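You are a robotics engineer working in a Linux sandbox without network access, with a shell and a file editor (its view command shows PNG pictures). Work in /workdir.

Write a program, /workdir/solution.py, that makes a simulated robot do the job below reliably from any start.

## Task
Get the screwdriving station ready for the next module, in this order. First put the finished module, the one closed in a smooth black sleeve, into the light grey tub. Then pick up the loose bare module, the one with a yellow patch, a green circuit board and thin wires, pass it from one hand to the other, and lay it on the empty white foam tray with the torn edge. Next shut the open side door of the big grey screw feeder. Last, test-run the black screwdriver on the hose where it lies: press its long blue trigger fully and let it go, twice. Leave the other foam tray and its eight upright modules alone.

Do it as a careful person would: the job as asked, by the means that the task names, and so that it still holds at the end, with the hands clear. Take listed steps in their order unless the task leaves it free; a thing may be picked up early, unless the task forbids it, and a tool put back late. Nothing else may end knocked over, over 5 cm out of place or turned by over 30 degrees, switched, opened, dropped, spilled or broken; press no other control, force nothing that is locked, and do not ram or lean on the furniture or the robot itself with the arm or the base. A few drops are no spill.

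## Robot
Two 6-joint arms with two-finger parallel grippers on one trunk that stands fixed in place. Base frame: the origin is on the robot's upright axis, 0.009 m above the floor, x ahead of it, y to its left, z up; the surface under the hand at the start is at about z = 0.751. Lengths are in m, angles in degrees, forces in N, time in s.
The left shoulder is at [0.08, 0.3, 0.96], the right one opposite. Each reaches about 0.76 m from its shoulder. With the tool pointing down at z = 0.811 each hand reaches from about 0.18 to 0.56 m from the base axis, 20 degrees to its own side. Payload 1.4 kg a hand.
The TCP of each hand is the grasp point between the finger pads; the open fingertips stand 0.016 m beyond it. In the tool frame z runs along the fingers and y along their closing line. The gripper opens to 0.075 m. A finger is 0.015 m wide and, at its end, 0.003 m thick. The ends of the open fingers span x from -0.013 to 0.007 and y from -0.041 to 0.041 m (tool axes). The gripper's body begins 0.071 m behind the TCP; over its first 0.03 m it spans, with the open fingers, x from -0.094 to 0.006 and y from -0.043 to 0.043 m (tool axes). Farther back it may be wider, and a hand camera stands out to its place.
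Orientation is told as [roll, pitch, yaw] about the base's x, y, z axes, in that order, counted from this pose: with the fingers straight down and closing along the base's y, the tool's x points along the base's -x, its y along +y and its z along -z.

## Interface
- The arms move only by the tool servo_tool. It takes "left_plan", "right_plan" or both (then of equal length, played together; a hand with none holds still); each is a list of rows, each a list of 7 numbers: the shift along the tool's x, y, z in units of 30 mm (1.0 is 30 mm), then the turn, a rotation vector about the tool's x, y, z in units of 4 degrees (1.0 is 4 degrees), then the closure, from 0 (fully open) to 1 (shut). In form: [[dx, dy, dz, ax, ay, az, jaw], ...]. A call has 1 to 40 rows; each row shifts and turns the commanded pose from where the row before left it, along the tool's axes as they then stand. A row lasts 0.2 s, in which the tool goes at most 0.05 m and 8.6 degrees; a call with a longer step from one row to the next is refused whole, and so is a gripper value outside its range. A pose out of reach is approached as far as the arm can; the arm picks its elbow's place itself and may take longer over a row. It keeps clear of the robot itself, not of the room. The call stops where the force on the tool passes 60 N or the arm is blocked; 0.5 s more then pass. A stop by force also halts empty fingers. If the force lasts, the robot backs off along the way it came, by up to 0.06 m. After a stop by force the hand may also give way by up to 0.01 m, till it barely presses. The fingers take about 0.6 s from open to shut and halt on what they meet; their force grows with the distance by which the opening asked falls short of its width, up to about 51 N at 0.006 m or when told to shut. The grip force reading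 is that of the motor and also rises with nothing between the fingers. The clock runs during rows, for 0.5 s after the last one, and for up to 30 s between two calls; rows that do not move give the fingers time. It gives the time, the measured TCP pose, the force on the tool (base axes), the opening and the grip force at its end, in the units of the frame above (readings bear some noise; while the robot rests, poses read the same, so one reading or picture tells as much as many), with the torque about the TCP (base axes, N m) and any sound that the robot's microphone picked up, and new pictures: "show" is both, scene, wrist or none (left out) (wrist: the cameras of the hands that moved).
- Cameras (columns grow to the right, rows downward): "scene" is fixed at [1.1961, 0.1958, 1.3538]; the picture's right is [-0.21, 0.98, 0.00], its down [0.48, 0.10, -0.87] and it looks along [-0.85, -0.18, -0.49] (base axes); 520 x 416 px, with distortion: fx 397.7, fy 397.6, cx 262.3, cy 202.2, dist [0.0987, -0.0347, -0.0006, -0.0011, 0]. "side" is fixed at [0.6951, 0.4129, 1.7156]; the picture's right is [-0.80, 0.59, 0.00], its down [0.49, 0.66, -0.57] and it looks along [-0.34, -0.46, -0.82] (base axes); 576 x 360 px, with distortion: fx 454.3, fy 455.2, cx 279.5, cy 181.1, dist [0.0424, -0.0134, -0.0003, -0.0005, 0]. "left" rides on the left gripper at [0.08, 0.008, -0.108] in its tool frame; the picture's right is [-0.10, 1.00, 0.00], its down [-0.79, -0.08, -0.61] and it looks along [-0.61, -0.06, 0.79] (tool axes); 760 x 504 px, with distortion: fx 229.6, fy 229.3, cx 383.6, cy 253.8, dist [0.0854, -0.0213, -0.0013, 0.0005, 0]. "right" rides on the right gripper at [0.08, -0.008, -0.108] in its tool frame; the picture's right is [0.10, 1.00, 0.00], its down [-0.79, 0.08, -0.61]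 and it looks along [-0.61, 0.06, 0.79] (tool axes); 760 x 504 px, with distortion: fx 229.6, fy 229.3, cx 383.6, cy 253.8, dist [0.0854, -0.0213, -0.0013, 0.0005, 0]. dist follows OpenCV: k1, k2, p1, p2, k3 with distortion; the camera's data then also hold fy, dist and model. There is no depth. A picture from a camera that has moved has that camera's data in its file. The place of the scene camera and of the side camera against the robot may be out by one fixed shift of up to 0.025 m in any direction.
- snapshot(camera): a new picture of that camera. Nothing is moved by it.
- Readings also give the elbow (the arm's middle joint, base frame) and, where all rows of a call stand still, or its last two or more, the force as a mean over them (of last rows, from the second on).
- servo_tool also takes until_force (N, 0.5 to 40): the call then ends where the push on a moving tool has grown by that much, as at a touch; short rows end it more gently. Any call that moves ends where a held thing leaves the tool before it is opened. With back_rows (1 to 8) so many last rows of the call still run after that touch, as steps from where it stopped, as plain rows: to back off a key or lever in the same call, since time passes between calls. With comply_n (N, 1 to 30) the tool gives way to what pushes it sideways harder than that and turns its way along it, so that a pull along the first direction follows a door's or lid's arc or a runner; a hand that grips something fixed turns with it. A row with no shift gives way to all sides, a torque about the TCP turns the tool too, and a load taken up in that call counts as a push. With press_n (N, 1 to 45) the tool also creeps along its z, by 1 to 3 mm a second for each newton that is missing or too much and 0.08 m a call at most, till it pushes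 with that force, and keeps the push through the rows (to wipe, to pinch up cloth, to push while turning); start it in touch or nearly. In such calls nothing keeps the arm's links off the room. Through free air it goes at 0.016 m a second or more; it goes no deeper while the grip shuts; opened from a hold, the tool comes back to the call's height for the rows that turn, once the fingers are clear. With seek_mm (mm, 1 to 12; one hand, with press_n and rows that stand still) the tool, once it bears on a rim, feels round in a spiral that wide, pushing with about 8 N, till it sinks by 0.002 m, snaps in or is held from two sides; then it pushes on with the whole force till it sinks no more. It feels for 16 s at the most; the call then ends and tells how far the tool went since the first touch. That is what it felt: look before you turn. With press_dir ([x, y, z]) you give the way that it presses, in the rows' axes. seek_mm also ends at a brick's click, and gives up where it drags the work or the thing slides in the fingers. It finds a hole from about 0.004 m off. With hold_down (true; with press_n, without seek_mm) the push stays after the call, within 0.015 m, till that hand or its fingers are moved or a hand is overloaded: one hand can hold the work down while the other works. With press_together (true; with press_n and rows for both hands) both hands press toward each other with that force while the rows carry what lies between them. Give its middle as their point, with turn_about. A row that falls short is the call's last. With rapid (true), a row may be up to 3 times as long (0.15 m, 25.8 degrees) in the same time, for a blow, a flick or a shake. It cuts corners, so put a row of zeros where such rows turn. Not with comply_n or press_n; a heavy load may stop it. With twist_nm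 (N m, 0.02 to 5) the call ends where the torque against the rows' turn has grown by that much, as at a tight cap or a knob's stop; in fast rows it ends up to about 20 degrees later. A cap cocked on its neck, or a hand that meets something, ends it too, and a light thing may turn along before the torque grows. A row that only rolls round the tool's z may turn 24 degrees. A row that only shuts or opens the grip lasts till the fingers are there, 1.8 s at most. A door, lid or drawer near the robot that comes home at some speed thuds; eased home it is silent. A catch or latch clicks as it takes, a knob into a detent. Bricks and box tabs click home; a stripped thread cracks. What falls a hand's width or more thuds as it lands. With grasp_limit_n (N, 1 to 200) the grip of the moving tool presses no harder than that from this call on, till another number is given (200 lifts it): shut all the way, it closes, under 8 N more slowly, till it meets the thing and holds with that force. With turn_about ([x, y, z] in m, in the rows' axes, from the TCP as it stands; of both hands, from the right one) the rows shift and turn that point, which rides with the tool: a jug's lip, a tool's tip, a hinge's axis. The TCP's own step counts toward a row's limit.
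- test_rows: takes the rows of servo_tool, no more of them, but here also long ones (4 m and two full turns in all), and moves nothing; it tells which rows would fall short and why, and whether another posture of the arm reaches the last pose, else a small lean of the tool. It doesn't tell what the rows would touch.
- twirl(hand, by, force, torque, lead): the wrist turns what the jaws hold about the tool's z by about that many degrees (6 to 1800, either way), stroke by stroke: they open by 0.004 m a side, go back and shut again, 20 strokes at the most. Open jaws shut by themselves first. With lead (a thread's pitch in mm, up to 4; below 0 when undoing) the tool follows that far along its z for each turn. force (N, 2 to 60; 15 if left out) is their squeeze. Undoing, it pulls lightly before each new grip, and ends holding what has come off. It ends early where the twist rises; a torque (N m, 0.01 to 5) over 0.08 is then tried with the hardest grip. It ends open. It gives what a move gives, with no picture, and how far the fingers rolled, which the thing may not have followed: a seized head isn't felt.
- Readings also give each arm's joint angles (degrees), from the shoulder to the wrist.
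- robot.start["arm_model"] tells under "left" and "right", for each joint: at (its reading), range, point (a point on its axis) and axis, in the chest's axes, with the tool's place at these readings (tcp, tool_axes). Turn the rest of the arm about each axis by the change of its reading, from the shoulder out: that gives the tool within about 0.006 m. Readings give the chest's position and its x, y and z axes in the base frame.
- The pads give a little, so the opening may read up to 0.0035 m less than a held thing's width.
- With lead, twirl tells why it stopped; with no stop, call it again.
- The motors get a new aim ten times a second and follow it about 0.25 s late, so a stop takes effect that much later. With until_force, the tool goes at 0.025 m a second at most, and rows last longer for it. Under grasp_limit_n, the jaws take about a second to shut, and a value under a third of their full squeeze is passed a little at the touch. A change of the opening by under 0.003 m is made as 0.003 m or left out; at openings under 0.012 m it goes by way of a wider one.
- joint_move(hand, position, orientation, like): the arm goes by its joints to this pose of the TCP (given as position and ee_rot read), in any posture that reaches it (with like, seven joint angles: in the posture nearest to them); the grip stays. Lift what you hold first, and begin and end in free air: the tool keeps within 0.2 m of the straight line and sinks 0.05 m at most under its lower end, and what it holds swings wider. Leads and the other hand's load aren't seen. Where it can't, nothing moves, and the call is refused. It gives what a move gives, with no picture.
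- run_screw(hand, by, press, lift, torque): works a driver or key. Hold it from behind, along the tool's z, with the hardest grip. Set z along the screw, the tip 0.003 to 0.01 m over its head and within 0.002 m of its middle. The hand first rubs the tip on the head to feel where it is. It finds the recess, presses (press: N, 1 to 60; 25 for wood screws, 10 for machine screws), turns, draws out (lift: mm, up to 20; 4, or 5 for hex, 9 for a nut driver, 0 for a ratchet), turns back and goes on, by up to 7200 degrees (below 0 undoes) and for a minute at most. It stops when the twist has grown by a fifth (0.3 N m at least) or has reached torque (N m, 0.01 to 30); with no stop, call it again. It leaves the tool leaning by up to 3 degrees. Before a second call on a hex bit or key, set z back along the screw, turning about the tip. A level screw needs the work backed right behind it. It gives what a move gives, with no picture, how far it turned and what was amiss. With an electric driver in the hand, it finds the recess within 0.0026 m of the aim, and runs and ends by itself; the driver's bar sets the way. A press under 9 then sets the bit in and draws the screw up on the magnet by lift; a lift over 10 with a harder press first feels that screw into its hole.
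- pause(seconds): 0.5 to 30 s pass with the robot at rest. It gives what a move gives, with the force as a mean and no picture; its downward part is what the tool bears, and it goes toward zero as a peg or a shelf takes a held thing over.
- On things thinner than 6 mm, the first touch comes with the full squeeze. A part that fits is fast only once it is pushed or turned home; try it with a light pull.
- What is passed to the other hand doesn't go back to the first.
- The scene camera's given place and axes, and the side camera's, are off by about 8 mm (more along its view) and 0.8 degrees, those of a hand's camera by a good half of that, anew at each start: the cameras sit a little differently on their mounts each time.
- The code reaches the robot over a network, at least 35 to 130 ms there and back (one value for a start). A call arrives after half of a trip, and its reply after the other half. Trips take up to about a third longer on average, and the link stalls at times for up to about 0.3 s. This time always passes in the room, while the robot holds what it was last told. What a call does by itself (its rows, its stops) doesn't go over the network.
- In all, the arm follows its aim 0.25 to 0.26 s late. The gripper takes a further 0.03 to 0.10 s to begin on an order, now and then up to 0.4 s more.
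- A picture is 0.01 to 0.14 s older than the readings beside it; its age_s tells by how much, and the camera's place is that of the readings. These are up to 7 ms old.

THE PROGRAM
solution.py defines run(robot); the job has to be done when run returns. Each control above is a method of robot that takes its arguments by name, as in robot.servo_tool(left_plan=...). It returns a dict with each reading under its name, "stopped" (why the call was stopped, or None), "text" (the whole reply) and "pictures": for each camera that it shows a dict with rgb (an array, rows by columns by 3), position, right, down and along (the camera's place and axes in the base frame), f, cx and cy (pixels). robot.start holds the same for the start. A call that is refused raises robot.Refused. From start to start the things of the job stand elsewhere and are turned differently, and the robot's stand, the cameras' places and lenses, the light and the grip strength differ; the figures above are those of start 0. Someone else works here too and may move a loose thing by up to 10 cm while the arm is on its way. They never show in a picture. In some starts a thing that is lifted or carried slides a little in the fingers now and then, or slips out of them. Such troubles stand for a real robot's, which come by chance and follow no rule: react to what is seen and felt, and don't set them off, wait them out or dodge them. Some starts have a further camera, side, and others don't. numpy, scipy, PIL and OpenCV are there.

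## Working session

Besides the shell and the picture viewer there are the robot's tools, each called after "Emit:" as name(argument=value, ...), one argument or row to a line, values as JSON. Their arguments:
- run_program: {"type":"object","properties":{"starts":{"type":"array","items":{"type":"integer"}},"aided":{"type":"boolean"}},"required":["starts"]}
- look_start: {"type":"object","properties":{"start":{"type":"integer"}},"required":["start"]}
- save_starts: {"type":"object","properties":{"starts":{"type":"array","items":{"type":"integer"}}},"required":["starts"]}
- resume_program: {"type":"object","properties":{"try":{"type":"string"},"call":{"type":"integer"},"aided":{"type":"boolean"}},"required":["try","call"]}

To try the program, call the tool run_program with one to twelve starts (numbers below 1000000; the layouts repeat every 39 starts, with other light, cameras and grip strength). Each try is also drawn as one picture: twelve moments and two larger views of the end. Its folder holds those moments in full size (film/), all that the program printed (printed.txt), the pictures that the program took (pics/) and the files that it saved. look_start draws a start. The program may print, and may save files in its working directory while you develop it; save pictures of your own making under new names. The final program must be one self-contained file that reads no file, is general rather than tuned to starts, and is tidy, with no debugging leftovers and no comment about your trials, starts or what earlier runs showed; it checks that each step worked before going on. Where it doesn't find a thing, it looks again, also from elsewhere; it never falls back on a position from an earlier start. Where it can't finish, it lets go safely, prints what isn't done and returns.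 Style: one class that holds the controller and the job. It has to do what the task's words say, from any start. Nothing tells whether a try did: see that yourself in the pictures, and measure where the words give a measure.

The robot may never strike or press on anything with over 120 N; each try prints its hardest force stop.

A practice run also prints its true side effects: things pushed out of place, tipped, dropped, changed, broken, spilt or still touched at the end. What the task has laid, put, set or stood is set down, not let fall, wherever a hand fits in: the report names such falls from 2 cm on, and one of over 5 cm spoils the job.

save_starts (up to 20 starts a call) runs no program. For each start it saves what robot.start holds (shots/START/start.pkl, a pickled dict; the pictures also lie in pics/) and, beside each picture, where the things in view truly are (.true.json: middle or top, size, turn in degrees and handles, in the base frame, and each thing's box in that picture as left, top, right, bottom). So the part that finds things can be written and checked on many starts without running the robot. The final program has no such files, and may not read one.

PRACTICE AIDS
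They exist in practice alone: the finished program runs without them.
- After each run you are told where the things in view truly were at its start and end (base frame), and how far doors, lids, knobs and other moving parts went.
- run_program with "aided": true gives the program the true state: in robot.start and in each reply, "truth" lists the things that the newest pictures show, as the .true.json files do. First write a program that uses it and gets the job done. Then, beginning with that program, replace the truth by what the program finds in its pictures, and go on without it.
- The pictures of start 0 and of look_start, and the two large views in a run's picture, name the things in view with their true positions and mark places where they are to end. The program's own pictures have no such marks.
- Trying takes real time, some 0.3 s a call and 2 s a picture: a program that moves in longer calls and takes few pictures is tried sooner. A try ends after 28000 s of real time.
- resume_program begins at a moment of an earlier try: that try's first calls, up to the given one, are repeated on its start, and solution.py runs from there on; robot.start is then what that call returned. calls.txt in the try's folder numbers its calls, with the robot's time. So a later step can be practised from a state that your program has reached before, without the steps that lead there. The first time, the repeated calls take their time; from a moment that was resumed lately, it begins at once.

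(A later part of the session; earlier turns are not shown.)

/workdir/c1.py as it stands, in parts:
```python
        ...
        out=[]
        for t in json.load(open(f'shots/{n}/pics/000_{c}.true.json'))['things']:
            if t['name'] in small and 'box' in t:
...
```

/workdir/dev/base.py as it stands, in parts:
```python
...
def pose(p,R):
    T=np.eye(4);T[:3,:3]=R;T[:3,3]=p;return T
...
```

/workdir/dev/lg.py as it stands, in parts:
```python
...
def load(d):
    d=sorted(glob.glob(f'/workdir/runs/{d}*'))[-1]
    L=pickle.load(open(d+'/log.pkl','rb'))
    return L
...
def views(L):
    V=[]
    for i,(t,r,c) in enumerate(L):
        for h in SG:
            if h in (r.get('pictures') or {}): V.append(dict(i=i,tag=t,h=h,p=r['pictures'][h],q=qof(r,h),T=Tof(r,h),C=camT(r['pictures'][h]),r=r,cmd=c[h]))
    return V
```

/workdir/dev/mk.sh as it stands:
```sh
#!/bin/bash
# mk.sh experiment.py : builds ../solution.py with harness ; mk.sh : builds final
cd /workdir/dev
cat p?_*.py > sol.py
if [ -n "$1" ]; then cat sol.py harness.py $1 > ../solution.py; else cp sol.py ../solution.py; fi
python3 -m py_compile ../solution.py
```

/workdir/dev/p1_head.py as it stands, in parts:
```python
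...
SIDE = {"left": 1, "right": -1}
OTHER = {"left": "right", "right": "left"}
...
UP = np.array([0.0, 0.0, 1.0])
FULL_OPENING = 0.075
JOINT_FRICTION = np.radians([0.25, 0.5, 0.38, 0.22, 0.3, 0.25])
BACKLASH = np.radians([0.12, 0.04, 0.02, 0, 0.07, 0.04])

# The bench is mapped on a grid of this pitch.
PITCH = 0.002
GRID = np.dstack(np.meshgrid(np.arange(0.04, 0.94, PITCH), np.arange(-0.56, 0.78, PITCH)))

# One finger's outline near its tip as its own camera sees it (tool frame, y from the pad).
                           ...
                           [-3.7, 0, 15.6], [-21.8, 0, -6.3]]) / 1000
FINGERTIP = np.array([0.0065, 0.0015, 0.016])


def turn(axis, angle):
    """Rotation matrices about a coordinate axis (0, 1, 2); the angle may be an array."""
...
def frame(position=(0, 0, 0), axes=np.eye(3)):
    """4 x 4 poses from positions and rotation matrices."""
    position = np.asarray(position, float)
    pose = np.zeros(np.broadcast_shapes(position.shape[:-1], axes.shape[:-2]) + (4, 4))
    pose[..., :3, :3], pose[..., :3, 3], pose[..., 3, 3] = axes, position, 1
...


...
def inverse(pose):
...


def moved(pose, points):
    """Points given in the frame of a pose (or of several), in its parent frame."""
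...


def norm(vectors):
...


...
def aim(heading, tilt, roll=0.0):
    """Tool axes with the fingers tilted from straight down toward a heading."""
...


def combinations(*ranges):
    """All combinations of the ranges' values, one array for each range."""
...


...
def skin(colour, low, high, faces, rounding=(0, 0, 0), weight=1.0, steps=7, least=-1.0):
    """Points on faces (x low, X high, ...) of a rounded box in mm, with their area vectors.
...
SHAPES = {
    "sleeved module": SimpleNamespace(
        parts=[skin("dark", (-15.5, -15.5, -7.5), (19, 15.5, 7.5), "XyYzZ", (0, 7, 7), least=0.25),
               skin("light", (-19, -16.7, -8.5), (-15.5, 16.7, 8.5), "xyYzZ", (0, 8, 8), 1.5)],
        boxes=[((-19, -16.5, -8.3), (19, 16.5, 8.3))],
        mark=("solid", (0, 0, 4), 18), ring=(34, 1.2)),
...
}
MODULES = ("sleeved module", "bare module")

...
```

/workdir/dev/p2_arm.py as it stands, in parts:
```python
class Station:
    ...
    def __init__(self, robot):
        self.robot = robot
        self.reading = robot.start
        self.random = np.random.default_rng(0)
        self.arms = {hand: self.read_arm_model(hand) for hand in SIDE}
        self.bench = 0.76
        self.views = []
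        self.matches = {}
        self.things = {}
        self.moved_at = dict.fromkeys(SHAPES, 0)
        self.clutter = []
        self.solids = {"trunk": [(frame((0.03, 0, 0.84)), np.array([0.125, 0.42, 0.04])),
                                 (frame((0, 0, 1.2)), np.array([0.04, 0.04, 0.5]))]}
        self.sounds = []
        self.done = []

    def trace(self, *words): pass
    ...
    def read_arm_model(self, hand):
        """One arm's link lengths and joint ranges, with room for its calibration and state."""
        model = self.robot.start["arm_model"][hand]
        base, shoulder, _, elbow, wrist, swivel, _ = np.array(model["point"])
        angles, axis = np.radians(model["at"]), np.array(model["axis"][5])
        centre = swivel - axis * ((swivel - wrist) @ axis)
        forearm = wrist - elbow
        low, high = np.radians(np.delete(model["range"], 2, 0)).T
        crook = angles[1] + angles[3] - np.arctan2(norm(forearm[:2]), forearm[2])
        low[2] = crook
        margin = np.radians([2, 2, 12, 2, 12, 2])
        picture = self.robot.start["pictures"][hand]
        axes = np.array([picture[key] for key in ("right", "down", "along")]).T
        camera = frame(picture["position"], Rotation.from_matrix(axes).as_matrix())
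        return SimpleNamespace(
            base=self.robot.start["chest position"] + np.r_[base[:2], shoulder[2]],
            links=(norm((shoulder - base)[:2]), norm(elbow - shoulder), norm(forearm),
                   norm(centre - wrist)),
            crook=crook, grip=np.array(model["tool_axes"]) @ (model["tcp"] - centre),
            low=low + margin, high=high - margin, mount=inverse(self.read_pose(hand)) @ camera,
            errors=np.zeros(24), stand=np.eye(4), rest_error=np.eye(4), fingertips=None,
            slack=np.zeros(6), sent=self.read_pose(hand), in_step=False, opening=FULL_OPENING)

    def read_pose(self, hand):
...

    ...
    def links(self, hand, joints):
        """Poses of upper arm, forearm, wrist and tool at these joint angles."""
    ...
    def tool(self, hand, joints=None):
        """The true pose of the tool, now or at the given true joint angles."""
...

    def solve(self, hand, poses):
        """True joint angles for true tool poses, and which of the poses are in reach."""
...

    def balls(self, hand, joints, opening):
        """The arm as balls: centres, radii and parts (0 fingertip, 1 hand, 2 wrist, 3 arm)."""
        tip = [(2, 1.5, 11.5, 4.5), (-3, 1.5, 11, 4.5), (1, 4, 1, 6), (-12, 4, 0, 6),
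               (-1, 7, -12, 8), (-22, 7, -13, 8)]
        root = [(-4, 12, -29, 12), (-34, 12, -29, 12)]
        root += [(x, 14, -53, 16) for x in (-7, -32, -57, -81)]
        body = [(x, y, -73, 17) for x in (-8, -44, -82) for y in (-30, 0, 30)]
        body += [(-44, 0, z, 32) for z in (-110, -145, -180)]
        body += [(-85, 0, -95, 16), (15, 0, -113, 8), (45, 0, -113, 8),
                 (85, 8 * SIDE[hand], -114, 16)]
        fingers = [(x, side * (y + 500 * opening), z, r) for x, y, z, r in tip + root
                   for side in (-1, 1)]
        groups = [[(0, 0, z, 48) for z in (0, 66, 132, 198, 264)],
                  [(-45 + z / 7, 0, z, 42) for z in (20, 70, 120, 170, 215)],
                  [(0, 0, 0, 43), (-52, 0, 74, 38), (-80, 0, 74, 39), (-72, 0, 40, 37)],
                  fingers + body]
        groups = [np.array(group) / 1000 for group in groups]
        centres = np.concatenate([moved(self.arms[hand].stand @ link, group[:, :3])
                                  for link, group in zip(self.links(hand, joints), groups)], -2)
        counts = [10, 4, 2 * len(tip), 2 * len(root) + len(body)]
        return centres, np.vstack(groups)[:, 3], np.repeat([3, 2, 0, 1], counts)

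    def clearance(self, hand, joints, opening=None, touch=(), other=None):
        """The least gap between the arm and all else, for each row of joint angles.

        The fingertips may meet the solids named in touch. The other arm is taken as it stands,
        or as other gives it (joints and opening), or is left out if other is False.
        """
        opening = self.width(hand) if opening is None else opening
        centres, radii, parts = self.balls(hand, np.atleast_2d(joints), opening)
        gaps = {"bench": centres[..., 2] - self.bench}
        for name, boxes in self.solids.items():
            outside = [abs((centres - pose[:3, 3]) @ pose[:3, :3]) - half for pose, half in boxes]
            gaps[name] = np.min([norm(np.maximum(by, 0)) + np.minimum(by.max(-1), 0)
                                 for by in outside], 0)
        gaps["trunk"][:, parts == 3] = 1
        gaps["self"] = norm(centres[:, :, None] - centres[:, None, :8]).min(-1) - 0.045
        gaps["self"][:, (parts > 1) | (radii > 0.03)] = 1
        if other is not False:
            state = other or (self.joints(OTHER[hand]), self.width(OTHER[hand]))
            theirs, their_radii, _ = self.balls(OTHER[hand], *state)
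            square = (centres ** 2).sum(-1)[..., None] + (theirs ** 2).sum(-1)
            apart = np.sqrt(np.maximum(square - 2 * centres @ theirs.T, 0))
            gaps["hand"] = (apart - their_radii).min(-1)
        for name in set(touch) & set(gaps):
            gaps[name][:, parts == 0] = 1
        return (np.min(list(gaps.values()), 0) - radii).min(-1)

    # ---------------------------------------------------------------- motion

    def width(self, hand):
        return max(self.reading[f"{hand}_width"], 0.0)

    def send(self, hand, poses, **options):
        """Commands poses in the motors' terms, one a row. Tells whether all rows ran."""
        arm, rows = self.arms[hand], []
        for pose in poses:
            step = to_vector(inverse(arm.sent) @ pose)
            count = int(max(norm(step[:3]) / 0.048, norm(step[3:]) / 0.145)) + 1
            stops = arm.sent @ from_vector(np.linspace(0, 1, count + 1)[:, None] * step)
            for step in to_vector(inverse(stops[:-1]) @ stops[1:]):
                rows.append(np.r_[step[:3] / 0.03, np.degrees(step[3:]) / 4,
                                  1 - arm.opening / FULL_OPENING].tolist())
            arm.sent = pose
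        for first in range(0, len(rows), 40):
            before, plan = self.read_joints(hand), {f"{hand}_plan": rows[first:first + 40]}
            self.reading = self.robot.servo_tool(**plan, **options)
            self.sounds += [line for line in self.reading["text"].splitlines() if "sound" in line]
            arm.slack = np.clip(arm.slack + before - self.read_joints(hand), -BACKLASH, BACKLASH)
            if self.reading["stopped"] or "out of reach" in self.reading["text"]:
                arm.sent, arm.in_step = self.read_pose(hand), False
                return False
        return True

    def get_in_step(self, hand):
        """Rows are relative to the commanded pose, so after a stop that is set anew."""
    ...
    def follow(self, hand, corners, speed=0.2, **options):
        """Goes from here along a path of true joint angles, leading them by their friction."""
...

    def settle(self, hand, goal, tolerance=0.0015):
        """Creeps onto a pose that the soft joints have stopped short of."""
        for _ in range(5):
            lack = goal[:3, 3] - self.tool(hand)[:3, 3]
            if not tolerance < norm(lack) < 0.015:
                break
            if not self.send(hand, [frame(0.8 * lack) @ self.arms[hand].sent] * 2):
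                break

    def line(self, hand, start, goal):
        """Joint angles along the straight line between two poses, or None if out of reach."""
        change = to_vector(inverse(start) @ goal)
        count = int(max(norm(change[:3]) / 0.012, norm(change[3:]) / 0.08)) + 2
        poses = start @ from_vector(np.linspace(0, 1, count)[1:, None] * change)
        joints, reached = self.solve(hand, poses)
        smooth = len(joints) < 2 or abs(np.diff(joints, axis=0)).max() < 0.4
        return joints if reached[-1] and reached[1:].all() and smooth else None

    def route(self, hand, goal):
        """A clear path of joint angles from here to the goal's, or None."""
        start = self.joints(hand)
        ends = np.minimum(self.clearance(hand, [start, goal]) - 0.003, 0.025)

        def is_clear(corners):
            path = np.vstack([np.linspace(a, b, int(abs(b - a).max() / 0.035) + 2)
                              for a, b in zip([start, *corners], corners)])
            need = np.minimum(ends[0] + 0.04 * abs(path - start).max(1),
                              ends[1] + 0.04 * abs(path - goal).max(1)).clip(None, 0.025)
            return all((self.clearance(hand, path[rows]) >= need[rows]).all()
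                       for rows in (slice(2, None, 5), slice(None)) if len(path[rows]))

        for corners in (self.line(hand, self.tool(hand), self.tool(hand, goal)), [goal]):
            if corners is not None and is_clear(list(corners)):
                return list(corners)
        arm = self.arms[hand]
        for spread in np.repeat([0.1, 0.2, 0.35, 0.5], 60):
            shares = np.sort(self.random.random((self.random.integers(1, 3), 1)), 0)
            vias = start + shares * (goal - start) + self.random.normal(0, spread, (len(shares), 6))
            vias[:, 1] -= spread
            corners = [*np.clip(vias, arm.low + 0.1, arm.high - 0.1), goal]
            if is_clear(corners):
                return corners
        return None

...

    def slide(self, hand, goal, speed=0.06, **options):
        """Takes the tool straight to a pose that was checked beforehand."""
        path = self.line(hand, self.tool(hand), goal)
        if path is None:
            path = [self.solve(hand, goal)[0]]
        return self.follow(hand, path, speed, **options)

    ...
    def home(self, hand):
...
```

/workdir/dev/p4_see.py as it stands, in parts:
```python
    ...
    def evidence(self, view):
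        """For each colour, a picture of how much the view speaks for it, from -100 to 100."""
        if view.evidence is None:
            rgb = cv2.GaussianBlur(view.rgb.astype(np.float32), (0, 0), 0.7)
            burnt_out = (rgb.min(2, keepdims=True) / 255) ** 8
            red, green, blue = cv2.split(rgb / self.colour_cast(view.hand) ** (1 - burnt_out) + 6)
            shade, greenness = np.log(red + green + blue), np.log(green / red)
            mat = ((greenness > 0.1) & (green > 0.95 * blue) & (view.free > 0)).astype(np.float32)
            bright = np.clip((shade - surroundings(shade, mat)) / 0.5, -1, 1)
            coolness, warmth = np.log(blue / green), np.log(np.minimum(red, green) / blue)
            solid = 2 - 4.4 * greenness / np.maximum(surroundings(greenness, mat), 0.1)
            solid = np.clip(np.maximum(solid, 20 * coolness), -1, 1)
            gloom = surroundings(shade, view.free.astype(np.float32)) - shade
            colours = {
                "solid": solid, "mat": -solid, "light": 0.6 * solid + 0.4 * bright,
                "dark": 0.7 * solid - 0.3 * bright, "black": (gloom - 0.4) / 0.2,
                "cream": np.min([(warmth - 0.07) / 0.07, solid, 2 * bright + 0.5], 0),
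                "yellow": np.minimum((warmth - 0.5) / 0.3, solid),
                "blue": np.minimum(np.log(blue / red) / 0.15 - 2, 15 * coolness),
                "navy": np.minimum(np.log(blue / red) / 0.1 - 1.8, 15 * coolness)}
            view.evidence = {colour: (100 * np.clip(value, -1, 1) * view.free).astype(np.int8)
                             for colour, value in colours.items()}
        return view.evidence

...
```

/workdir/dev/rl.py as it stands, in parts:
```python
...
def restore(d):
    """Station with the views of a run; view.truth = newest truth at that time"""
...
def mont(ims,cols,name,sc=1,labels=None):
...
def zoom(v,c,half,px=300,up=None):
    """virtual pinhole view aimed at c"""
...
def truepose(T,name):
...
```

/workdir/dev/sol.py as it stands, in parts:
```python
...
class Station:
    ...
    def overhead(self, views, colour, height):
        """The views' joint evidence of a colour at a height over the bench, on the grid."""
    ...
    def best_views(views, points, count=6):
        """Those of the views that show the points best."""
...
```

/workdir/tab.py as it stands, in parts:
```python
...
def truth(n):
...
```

View /workdir/v/o.png

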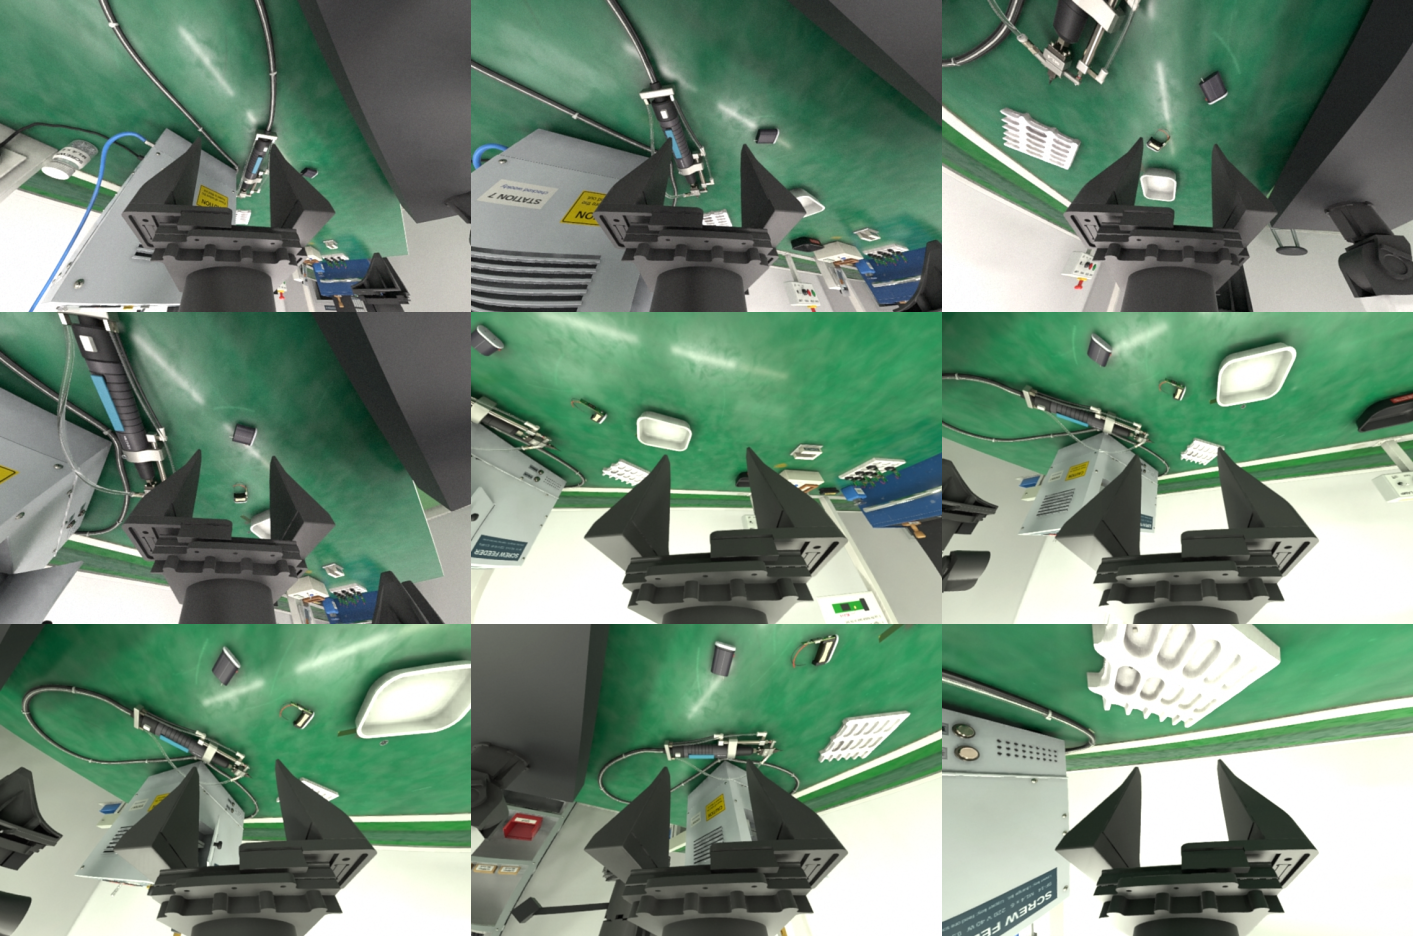

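```bash
cd /workdir/dev; ./mk.sh; python3 t1.py 008_start0 008_start2 008_start22 008_start31; python3 -c "
from rl import *
st=restore('008_start22')
for h in SIDE: a=st.arms[h]; print(a.base,a.links,np.degrees(a.low),np.degrees(a.high),a.grip)
"; cd ..; python3 -c "
from tab import *
for k in ['sleeved module','pass tub','electronics module','torn foam tray']:
    S=np.array([truth(n)[k]['size'] for n in range(40)]); print(k,S.min(0),S.max(0))"
```

```text
008_start0
   sleeved [-6.8 -0.2  3.  -1.2] 1.21 0.72 0.92 | 1.15 0.24 0.93 | 1.09 0.24 1.00x | 0.88 0.66 0.43 1.4s
   bare mo [ 6.7  0.9  3.4 -0.5] 1.20 0.80 0.88 | 1.07 0.35 0.97 | 1.06 -0.19 0.48x | 0.91 -0.22 0.96x 0.8s
   tub [-5.9  1.8  2.7 -1. ] 1.01 0.92 0.81 | 0.88 0.93 0.78 0.8s
   tray [ 0.2 10.7  2.7 -0.9] 0.95 0.59 0.92 | 0.89 0.93 0.99 1.0s
   screwdr [-1.1  8.5  3.  -1.6] 0.87 0.83 1.00 0.6s
   feeder [ 0.3 -4.3  2.7  0. ] 1.04 0.78 1.00 0.5s
008_start2
   sleeved [ 3.3 -4.2 -1.7 -2. ] 1.26 0.66 0.97 | 1.14 0.22 0.85 | 1.06 0.32 1.00x 1.2s
   bare mo [-4.3 -0.7 -1.3 -0.6] 1.19 0.78 0.95 | 1.11 -0.01 0.96x | 1.03 0.34 1.00 0.8s
   tub [-203.5  -83.9   -2.   -51.7] 0.94 0.92 0.85 | 0.94 0.94 0.83 | 0.72 0.95 0.32 | 0.71 0.98 0.62 1.2s
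   tray [ 1.3  3.2 -2.  -0. ] 0.97 0.88 0.92 | 0.90 0.96 0.25 | 0.81 0.54 0.93x 1.2s
   screwdr [-3.6  3.4 -1.7 -0. ] 1.00 0.83 1.00 0.7s
   feeder [-483.3 -257.6   -2.   175.3] 0.63 0.00 1.00x | 0.54 0.62 1.00 | 0.46 0.00 1.00x | 0.44 0.67 1.00x | 0.44 0.00 1.00x 0.7s
008_start22
   sleeved [0.8 1.  0.6 0.1] 1.25 0.73 0.88 | 1.17 0.16 0.84x | 1.06 0.19 1.00x | 1.00 0.75 0.52 1.3s
   bare mo [-0.7 -2.   1.   1.4] 1.22 0.58 0.96 | 1.09 -0.15 0.92x | 1.02 0.36 1.00 | 0.90 -0.25 0.86x | 0.90 -0.17 0.92x 1.0s
   tub [-2.1  0.1  1.3 -1.4] 1.00 0.98 0.95 0.7s
   tray [-288.   -46.7    1.3   35.3] 1.01 0.79 0.99 | 0.85 0.94 0.94 1.0s
   screwdr [ 2.  -0.3  0.6 -0.3] 0.77 0.82 1.00 0.7s
   feeder [2.2 0.1 1.3 2. ] 1.16 0.87 1.00 0.6s
008_start31
   sleeved [-1.1  1.   1.  -0.2] 1.25 0.73 0.83 | 1.14 0.16 0.96x 1.1s
   bare mo [-0.1  0.2  0.4 -1.2] 1.19 0.81 0.98 | 1.10 -0.16 0.80x 0.8s
   tub [-92.6 253.    0.7  83.6] 0.90 0.84 0.96 | 0.82 0.78 0.93 0.9s
   tray [-4.   6.8  0.7 -0.2] 0.95 0.91 1.00 0.8s
   screwdr [ 0.3  4.2  1.  -0.1] 0.89 0.88 1.00 0.7s
   feeder [ 9.9 -0.4  0.7 -0.2] 1.12 0.88 1.00 0.6s
[0.06 0.3  0.96] (np.float64(0.020000249998437525), np.float64(0.2640354142913408), np.float64(0.25218348478835806), np.float64(0.07402274716619307)) [-146.      -86.       25.7581  -86.       14.     -116.    ] [171. 116. 163.  86. 166. 116.] [0.0439 0.     0.1663]
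[ 0.06 -0.3   0.96] (np.float64(0.020000249998437525), np.float64(0.2640075377711781), np.float64(0.2522327694808904), np.float64(0.07395466542745306)) [-146.      -86.       25.7516  -86.       14.     -116.    ] [171. 116. 163.  86. 166. 116.] [ 0.0439 -0.      0.1663]
sleeved module [0.043 0.033 0.016] [0.047 0.035 0.018]
pass tub [0.115 0.085 0.032] [0.134 0.098 0.037]
electronics module [0.062 0.035 0.018] [0.062 0.035 0.018]
torn foam tray [0.134 0.144 0.014] [0.134 0.144 0.014]
```

```bash
cd /workdir/dev; cat > /tmp/a.py <<'E'
from rl import *
import json
ims=[];lab=[]
for n in (2,10,14,24,29,34):
    for f in glob.glob(f'/workdir/shots/{n}/pics/*.true.json'):
        for t in json.load(open(f))['things']:
            if t['name']=='reject tub':
                im=cv2.imread(f.replace('.true.json','.png'))[:,:,::-1];b=t['box'];cx,cy=int((b[0]+b[2])/2),int((b[1]+b[3])/2)
                im=np.pad(im,((90,90),(90,90),(0,0)))[cy+30:cy+150,cx:cx+180];ims.append(im);lab.append(f'{n} {f[-15:-10]}')
mont(ims[:6],3,'o',2,lab)
E
PYTHONPATH=. python3 /tmp/a.py
```

```text
Traceback (most recent call last):
  File "/tmp/a.py", line 1, in <module>
    from rl import *
  File "/workdir/dev/rl.py", line 2, in <module>
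    from sol import *
  File "/workdir/dev/sol.py", line 11, in <module>
    import cv2
ModuleNotFoundError: No module named 'cv2'
```

View /workdir/v/o.png

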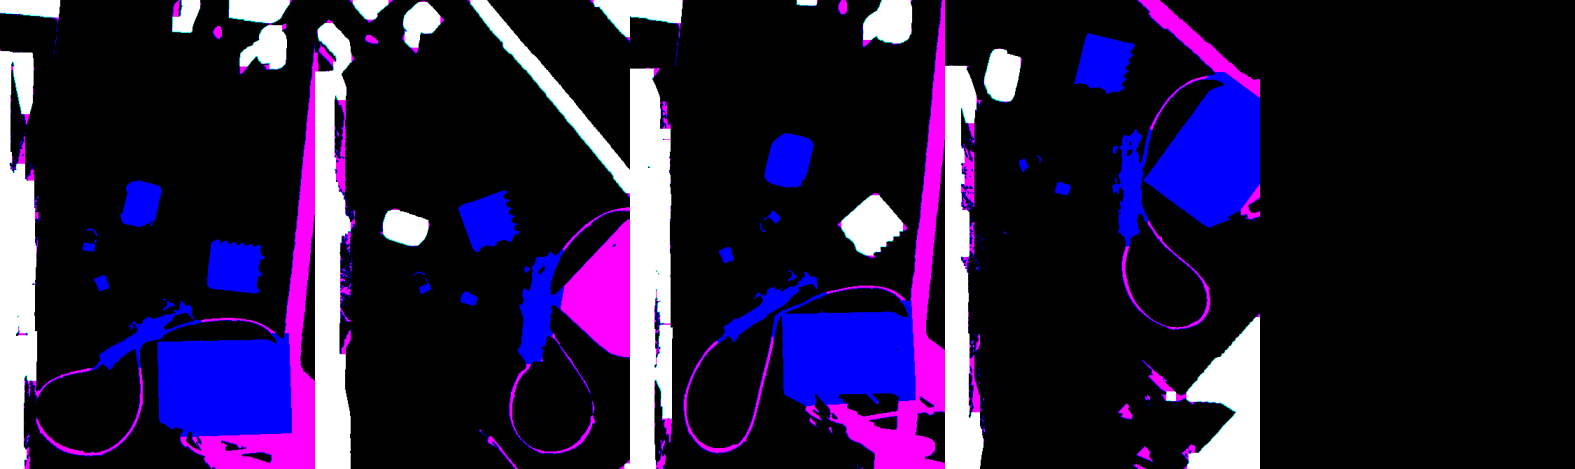

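```bash
cd /workdir/dev; cp /tmp/a.py a.py; python3 a.py; cat > a.py <<'E'
from rl import *
for d in ['007_start0','007_start11','008_start0','008_start2','008_start22','008_start31']:
    st=restore(d);V=st.views[:14];T={**st.truth,**V[-1].truth}
    out=[]
    for name,R in (('sleeved module',.04),('bare module',.04),('tub',.1),('tray',.1)):
        P=truepose(T,name);c=moved(P,np.array([SHAPES[name].mark[1]])/1000)
        for W in (V,st.best_views(V,c,2),st.best_views(V,c,1)):
            m=st.overhead(W,'solid',.011)>.55
            out.append(round((m&(norm(GRID-c[0,:2])<R)).sum()*.04))
        out.append('|')
    print(d,*out)
E
python3 a.py
```

```text
007_start0 13 13 12 | 9 9 9 | 116 139 146 | 186 187 185 |
007_start11 13 15 15 | 10 11 11 | 108 146 80 | 207 209 105 |
008_start0 13 13 13 | 8 8 9 | 117 140 147 | 197 192 196 |
008_start2 14 13 15 | 7 7 12 | 108 141 145 | 187 184 182 |
008_start22 13 13 13 | 8 8 9 | 166 131 139 | 202 202 209 |
008_start31 13 13 18 | 6 7 9 | 134 140 136 | 201 201 207 |Traceback (most recent call last):
  File "/workdir/dev/a.py", line 8, in <module>
    im=cv2.imread(f.replace('.true.json','.png'))[:,:,::-1];b=t['box'];cx,cy=int((b[0]+b[2])/2),int((b[1]+b[3])/2)
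                                                              ~^^^^^^^
KeyError: 'box'
```

View /workdir/v/o.png

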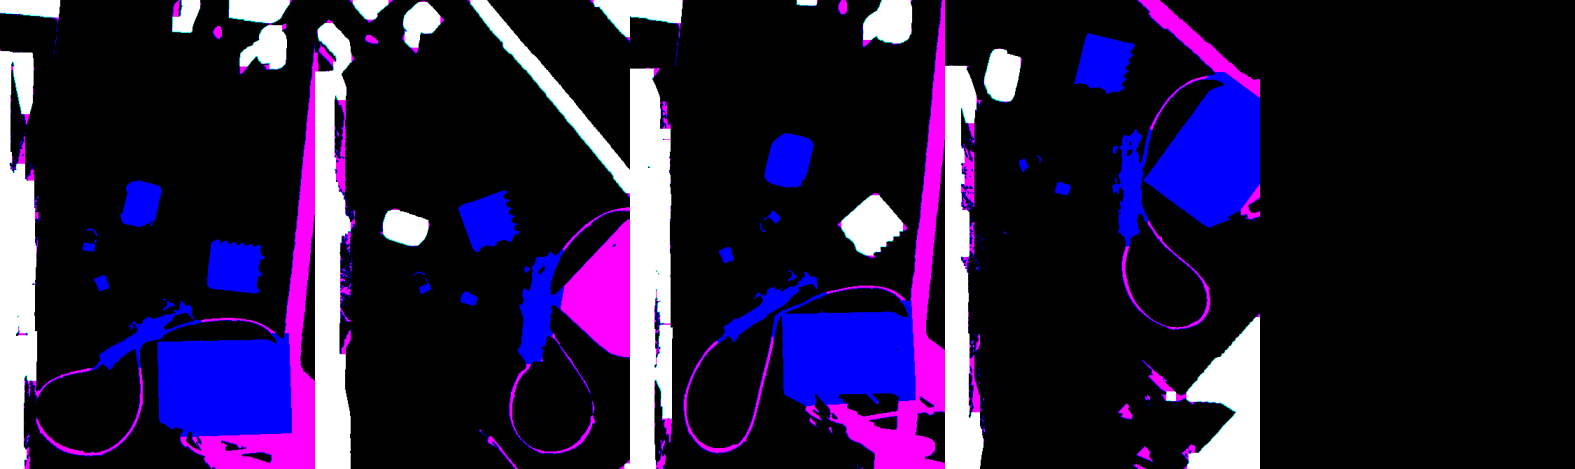

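```bash
cd /workdir/dev; cat > a.py <<'E'
from rl import *
st=restore('008_start2');c=np.array(st.truth['reject tub']['centre']);t=np.array(st.truth['pass tub']['centre'])
V=st.best_views(st.views,c[None],2);W=st.best_views(st.views,t[None],1)
mont([zoom(v,c,.25,360).rgb for v in V]+[zoom(W[0],t,.12,360).rgb],3,'o')
E
python3 a.py
```

```text
(no output)
```

View /workdir/v/o.png

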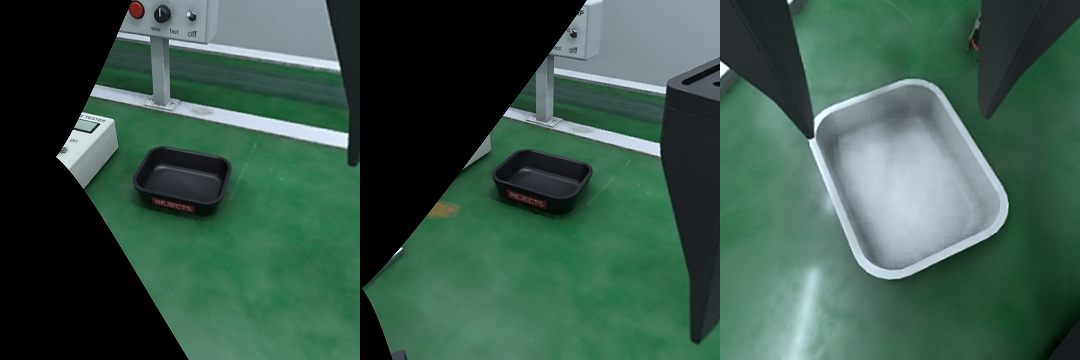

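```bash
cd /workdir/dev; mkdir -p bak; cp p?_*.py bak/; python3 - <<'E'
import re
def sub(f,a,b,n=1):
    s=open(f).read(); assert a in s,(f,a); open(f,'w').write(s.replace(a,b,n))
def between(f,a,b,new):
    s=open(f).read(); i=s.index(a); j=s.index(b,i) if b else len(s); open(f,'w').write(s[:i]+new+s[j:])
f='p1_head.py'
sub(f,'''BACKLASH = np.radians([0.12, 0.04, 0.02, 0, 0.07, 0.04])
''','''BACKLASH = np.radians([0.12, 0.04, 0.02, 0, 0.07, 0.04])
JOINT_STIFFNESS = np.array([80, 80, 80, 10, 10, 10])
HEADINGS = np.radians(np.arange(0, 360, 10))
SKEWS = np.radians([0, -8, 8, -16, 16, -24, 24])
HOVER = 0.046
''')
sub(f,'''FINGERTIP = np.array([0.0065, 0.0015, 0.016])
''','''FINGERTIP = np.array([0.0065, 0.0015, 0.016])
APEX = FINGERTIP * (1, 0, 1)
PAD = np.array([0, 0, 0.009])
''')
between(f,'MODULES = (',None,'''
# Where each module belongs, and there the height of the floor and half its usable size.
HOLDERS = {"sleeved module": "tub", "bare module": "tray"}
FLOORS = {"tub": (0.004, (0.052, 0.034)), "tray": (0.014, (0.056, 0.056))}

# The feeder's door: its hinge on the feeder, and its sweep, leaf and knob about that hinge.
HINGE = frame((0.157, 0.003, 0))
DOOR_SWEEP = ((-124, 0, 164), (0, 124, 262))
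DOOR_BOXES = [((-124, -5, 164), (3, -2, 262)), ((-116, -2, 218), (-100, 13, 234))]
DOOR_PARTS = [skin("black", (-116, 3, 218), (-100, 13, 234), "xXYzZ", (8, 3, 8)),
              skin("plain", (-120, -2, 170), (-70, -2, 212), "Y", weight=0.05),
              skin("plain", (-120, -2, 240), (-70, -2, 258), "Y", weight=0.05)]

# Where the fingers may close on a module: point (mm), closing axis, width (mm) and reluctance.
BY_HEAD = ((-20.5, 0, 0), 1, 34, 0.0)
BY_BOARD = ((2, -15.3, 0), 1, 2, 0.0)
GRIPS = {"sleeved module": [((1, 0, 0), 1, 31, 0.0), ((0, -4, 0), 0, 38, 0.8)],
         "bare module": [BY_HEAD, ((-21, 2, 0), 0, 20, 0.3)]}


def corners(name):
    """The corners of a thing's boxes in its own frame."""
    return np.array([corner for box in SHAPES[name].boxes for corner in product(*zip(*box))]) / 1000


def raised(poses, height=HOVER):
    return frame(UP * height) @ poses


def drawn_back(poses, length):
    return poses @ frame(-UP * length)


def require(condition, setback):
    if not condition:
        raise RuntimeError(setback)
''')
f='p2_arm.py'
sub(f,'''        self.sounds = []
        self.done = []
''','''        self.clicks = 0
        self.receiver = None
        self.test_runs = 0
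''')
sub(f,'''in_step=False, opening=FULL_OPENING)''','''in_step=False, opening=FULL_OPENING,
            load=None, parked=True)''')
between(f,'''        fingers = [(x, side''','''    # ---------------------------------------------------------------- motion''','''        fingers = [(x, side * (y + 500 * opening), z, r) for x, y, z, r in tip + root
                   for side in (-1, 1)]
        held = [(*point, 1) for point in 1000 * moved(load.carried, corners(load.name))
                ] if load else []
        groups = [[(0, 0, z, 48) for z in (0, 66, 132, 198, 264)],
                  [(-45 + z / 7, 0, z, 42) for z in (20, 70, 120, 170, 215)],
                  [(0, 0, 0, 43), (-52, 0, 74, 38), (-80, 0, 74, 39), (-72, 0, 40, 37)],
                  held + fingers + body]
        groups = [np.array(group) / 1000 for group in groups]
        centres = np.concatenate([moved(self.arms[hand].stand @ link, group[:, :3])
                                  for link, group in zip(self.links(hand, joints), groups)], -2)
        counts = [10, 4, len(held) + 2 * len(tip), 2 * len(root) + len(body)]
        return centres, np.vstack(groups)[:, 3], np.repeat([3, 2, 0, 1], counts)

    def gaps(self, points):
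        """The points' distances from each solid and from the clutter."""
        gaps = {}
        for name, boxes in self.solids.items():
            outside = [abs((points - pose[:3, 3]) @ pose[:3, :3]) - half for pose, half in boxes]
            gaps[name] = np.min([norm(np.maximum(by, 0)) + np.minimum(by.max(-1), 0)
                                 for by in outside], 0)
        for name, (distances, height) in self.clutter.items():
            cells = np.rint((points[..., :2] - GRID[0, 0]) / PITCH).astype(int)
            cells = np.clip(cells, 0, np.array(distances.shape[::-1]) - 1)
            over = np.maximum(points[..., 2] - self.bench - height, 0)
            gaps[name] = np.hypot(distances[cells[..., 1], cells[..., 0]], over)
        return gaps

    def room(self, spots):
        """How far spots of the bench are from each thing on it."""
        points = np.c_[spots, np.full(len(spots), self.bench + 0.008)]
        return np.maximum(list(self.gaps(points).values()), 0)

    def clearance(self, hand, joints, opening=None, touch=(), alone=False):
        """The least gap between the arm and all else, for each row of joint angles.

        The fingertips and their load may meet what touch names. Alone leaves out the other arm.
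        """
        opening, other = self.width(hand) if opening is None else opening, OTHER[hand]
        centres, radii, parts = self.balls(hand, np.atleast_2d(joints), opening,
                                           self.arms[hand].load)
        gaps = {**self.gaps(centres), "bench": centres[..., 2] - self.bench}
        gaps["trunk"][:, parts == 3] = 1
        gaps["self"] = norm(centres[:, :, None] - centres[:, None, :8]).min(-1) - 0.045
        gaps["self"][:, (parts > 1) | (radii > 0.03)] = 1
        if not alone:
            theirs, their_radii, _ = self.balls(other, self.joints(other), self.width(other),
                                                self.arms[other].load)
            square = (centres ** 2).sum(-1)[..., None] + (theirs ** 2).sum(-1)
            apart = np.sqrt(np.maximum(square - 2 * centres @ theirs.T, 0))
            gaps["hand"] = (apart - their_radii).min(-1)
        for name in set(touch) & set(gaps):
            gaps[name][:, parts == 0] = 1
        return (np.min(list(gaps.values()), 0) - radii).min(-1)

    def cheapest(self, costs, stops, opening=None, touch=(), least=0.002):
        """The cost and the number of the best choice; the cost is infinite if none will do.

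        Each stop gives a hand and its tool's pose for every choice. It must be in reach and
        clear, and costs more the nearer it comes to a joint's limit or to an obstacle.
        """
        postures = []
        for hand, poses in stops:
            arm, (joints, reached) = self.arms[hand], self.solve(hand, poses)
            spare = np.minimum(joints - arm.low, arm.high - joints).min(-1)
            costs = np.where(reached, costs + np.exp(-spare / 0.2) / len(stops), np.inf)
            postures.append((hand, joints, not self.arms[OTHER[hand]].load))
        order, best = np.argsort(costs), (np.inf, 0)
        for batch in np.split(order, range(40, len(order), 40))[:50]:
            if costs[batch[0]] + 0.3 >= best[0]:
                break
            gap = np.min([self.clearance(hand, joints[batch], opening, touch, alone)
                          for hand, joints, alone in postures], 0) - least
            total = np.where(gap > 0, costs[batch] + np.exp(-gap / 0.008), np.inf)
            best = min(best, (total.min(), batch[total.argmin()]))
        return best

''')
sub(f,'def balls(self, hand, joints, opening):','def balls(self, hand, joints, opening, load=None):')
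sub(f,'self.clutter = []','self.clutter = {}')
sub(f,'''            self.sounds += [line for line in self.reading["text"].splitlines() if "sound" in line]
''','''            self.clicks += sum("heard" in line and "click" in line
                               for line in self.reading["text"].splitlines())
''')
between(f,'    def settle(','    def line(','''    def settle(self, hand, goal, tolerance=0.0015):
        """Creeps onto a pose that the soft joints have stopped short of. Gives what is left."""
        arm = self.arms[hand]
        for _ in range(4):
            lack = goal[:3, 3] - self.tool(hand)[:3, 3]
            lead = self.tool(hand) @ inverse(self.read_pose(hand)) @ arm.sent
            if not (tolerance < norm(lack) < 0.015 and self.solve(hand, frame(lack / 2) @ lead)[1]
                    and self.send(hand, [frame(0.8 * lack) @ arm.sent] * 2)):
                break
        return norm(goal[:3, 3] - self.tool(hand)[:3, 3])

''')
between(f,'    def route(','    def slide(','''    def ways(self, hand, start, goal):
        """Paths of joint angles, the more direct ones first. A load is carried low and, if
        that can be done, not over other things."""
        arm = self.arms[hand]
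        direct = np.linspace(start, goal, int(abs(goal - start).max() / 0.035) + 5)
        poses = self.tool(hand, direct)
        chord = np.linspace(poses[0, :3, 3], poses[-1, :3, 3], len(poses))
        arch = 1 - abs(np.linspace(-1, 1, len(poses))[:, None]) ** 3
        bows = np.stack(combinations(np.arange(-5, 6), np.arange(-5, 6), np.arange(5)), -1) * 0.03
        for careful in (True, False) if arm.load else (False,):
            for bow in bows[np.argsort(norm(bows * (1, 1, 8 if arm.load else 0.9)))[:150]]:
                poses[:, :3, 3] = chord + arch * bow
                path, reached = self.solve(hand, poses)
                if not reached[2:].all() or abs(np.diff(path, axis=0)).max() > 0.2:
                    continue
                room = np.minimum(self.room(poses[:, :2, 3]), 0.045)
                if not careful or (room.min(1) > room[:, [0, -1]].min(1) - 0.01).all():
                    yield path
        for spread in np.repeat([0, 0.1, 0.2, 0.35, 0.5], [1, 40, 60, 60, 60]):
            shares = np.sort(self.random.random((self.random.integers(1, 3), 1)), 0)
            vias = start + shares * (goal - start) + self.random.normal(0, spread, (len(shares), 6))
            vias[:, 1] -= spread
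            stops = [start, *np.clip(vias, arm.low + spread / 4, arm.high - spread / 4), goal]
            yield np.vstack([np.linspace(a, b, int(abs(b - a).max() / 0.035) + 3)
                             for a, b in zip(stops, stops[1:])])

    def route(self, hand, goal):
        """A clear path of joint angles from here to the goal's, or None."""
        start, margin = self.joints(hand), 0.014 if self.arms[hand].load else 0.025
        ends = np.minimum(self.clearance(hand, [start, goal]) - 0.003, margin)
        for path in self.ways(hand, start, goal):
            need = np.minimum(ends[0] + 0.03 * abs(path - start).max(1),
                              ends[1] + 0.03 * abs(path - goal).max(1)).clip(None, margin)
            if all((self.clearance(hand, path[rows]) >= need[rows]).all()
                   for rows in (slice(2, None, 5), slice(None))):
                return path[1:]
        return None

    def go(self, hand, goal):
        """Takes the tool to a pose by a clear path. Tells whether it got there."""
        joints, reached = self.solve(hand, goal)
        if self.clearance(hand, self.joints(hand))[0] > 0.015:
            self.get_in_step(hand)
        path = self.route(hand, joints) if reached else None
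        return path is not None and self.follow(hand, path, 0.1 if self.arms[hand].load else 0.2)

    def park(self, hand):
        """Takes an empty hand out of the way, to its own side."""
        arm, outward = self.arms[hand], 0.85 * SIDE[hand]
        if not arm.parked and not arm.load:
            place = np.r_[arm.base[:2], self.bench + 0.23] + 0.24 * turn(2, outward)[:, 0]
            arm.parked = (self.go(hand, frame(place, aim(outward, 0)))
                          or self.go(hand, self.home(hand)))

    def travel(self, hand, goal):
        """Takes the tool to a pose, with the other hand out of the way if that is empty."""
        self.park(OTHER[hand])
        self.arms[hand].parked = False
        require(self.go(hand, goal), f"the {hand} hand didn't get where it was going")

''')
f='p4_see.py'
sub(f,'''"dark": 0.7 * solid - 0.3 * bright, "black": (gloom - 0.4) / 0.2,''','''"dark": 0.7 * solid - 0.3 * bright,
                "black": (gloom - 0.4) / 0.2, "plain": (0.4 - gloom) / 0.2,''')
E
grep -n "def " p4_see.py
```

```text
4:    def colour_cast(self, hand):
11:    def evidence(self, view):
36:    def overhead(self, views, colour, height):
48:    def best_views(views, points, count=6):
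54:    def agreement(self, parts, views, poses):
71:    def likeness(self, part, views, pose):
75:    def fit(self, parts, views, seeds, spread, rounds=12):
92:    def note(self, name, pose):
97:    def resting_poses(self, name, spot, face):
105:    def find(self, name, tumbled=False):
142:    def map_clutter(self):
```

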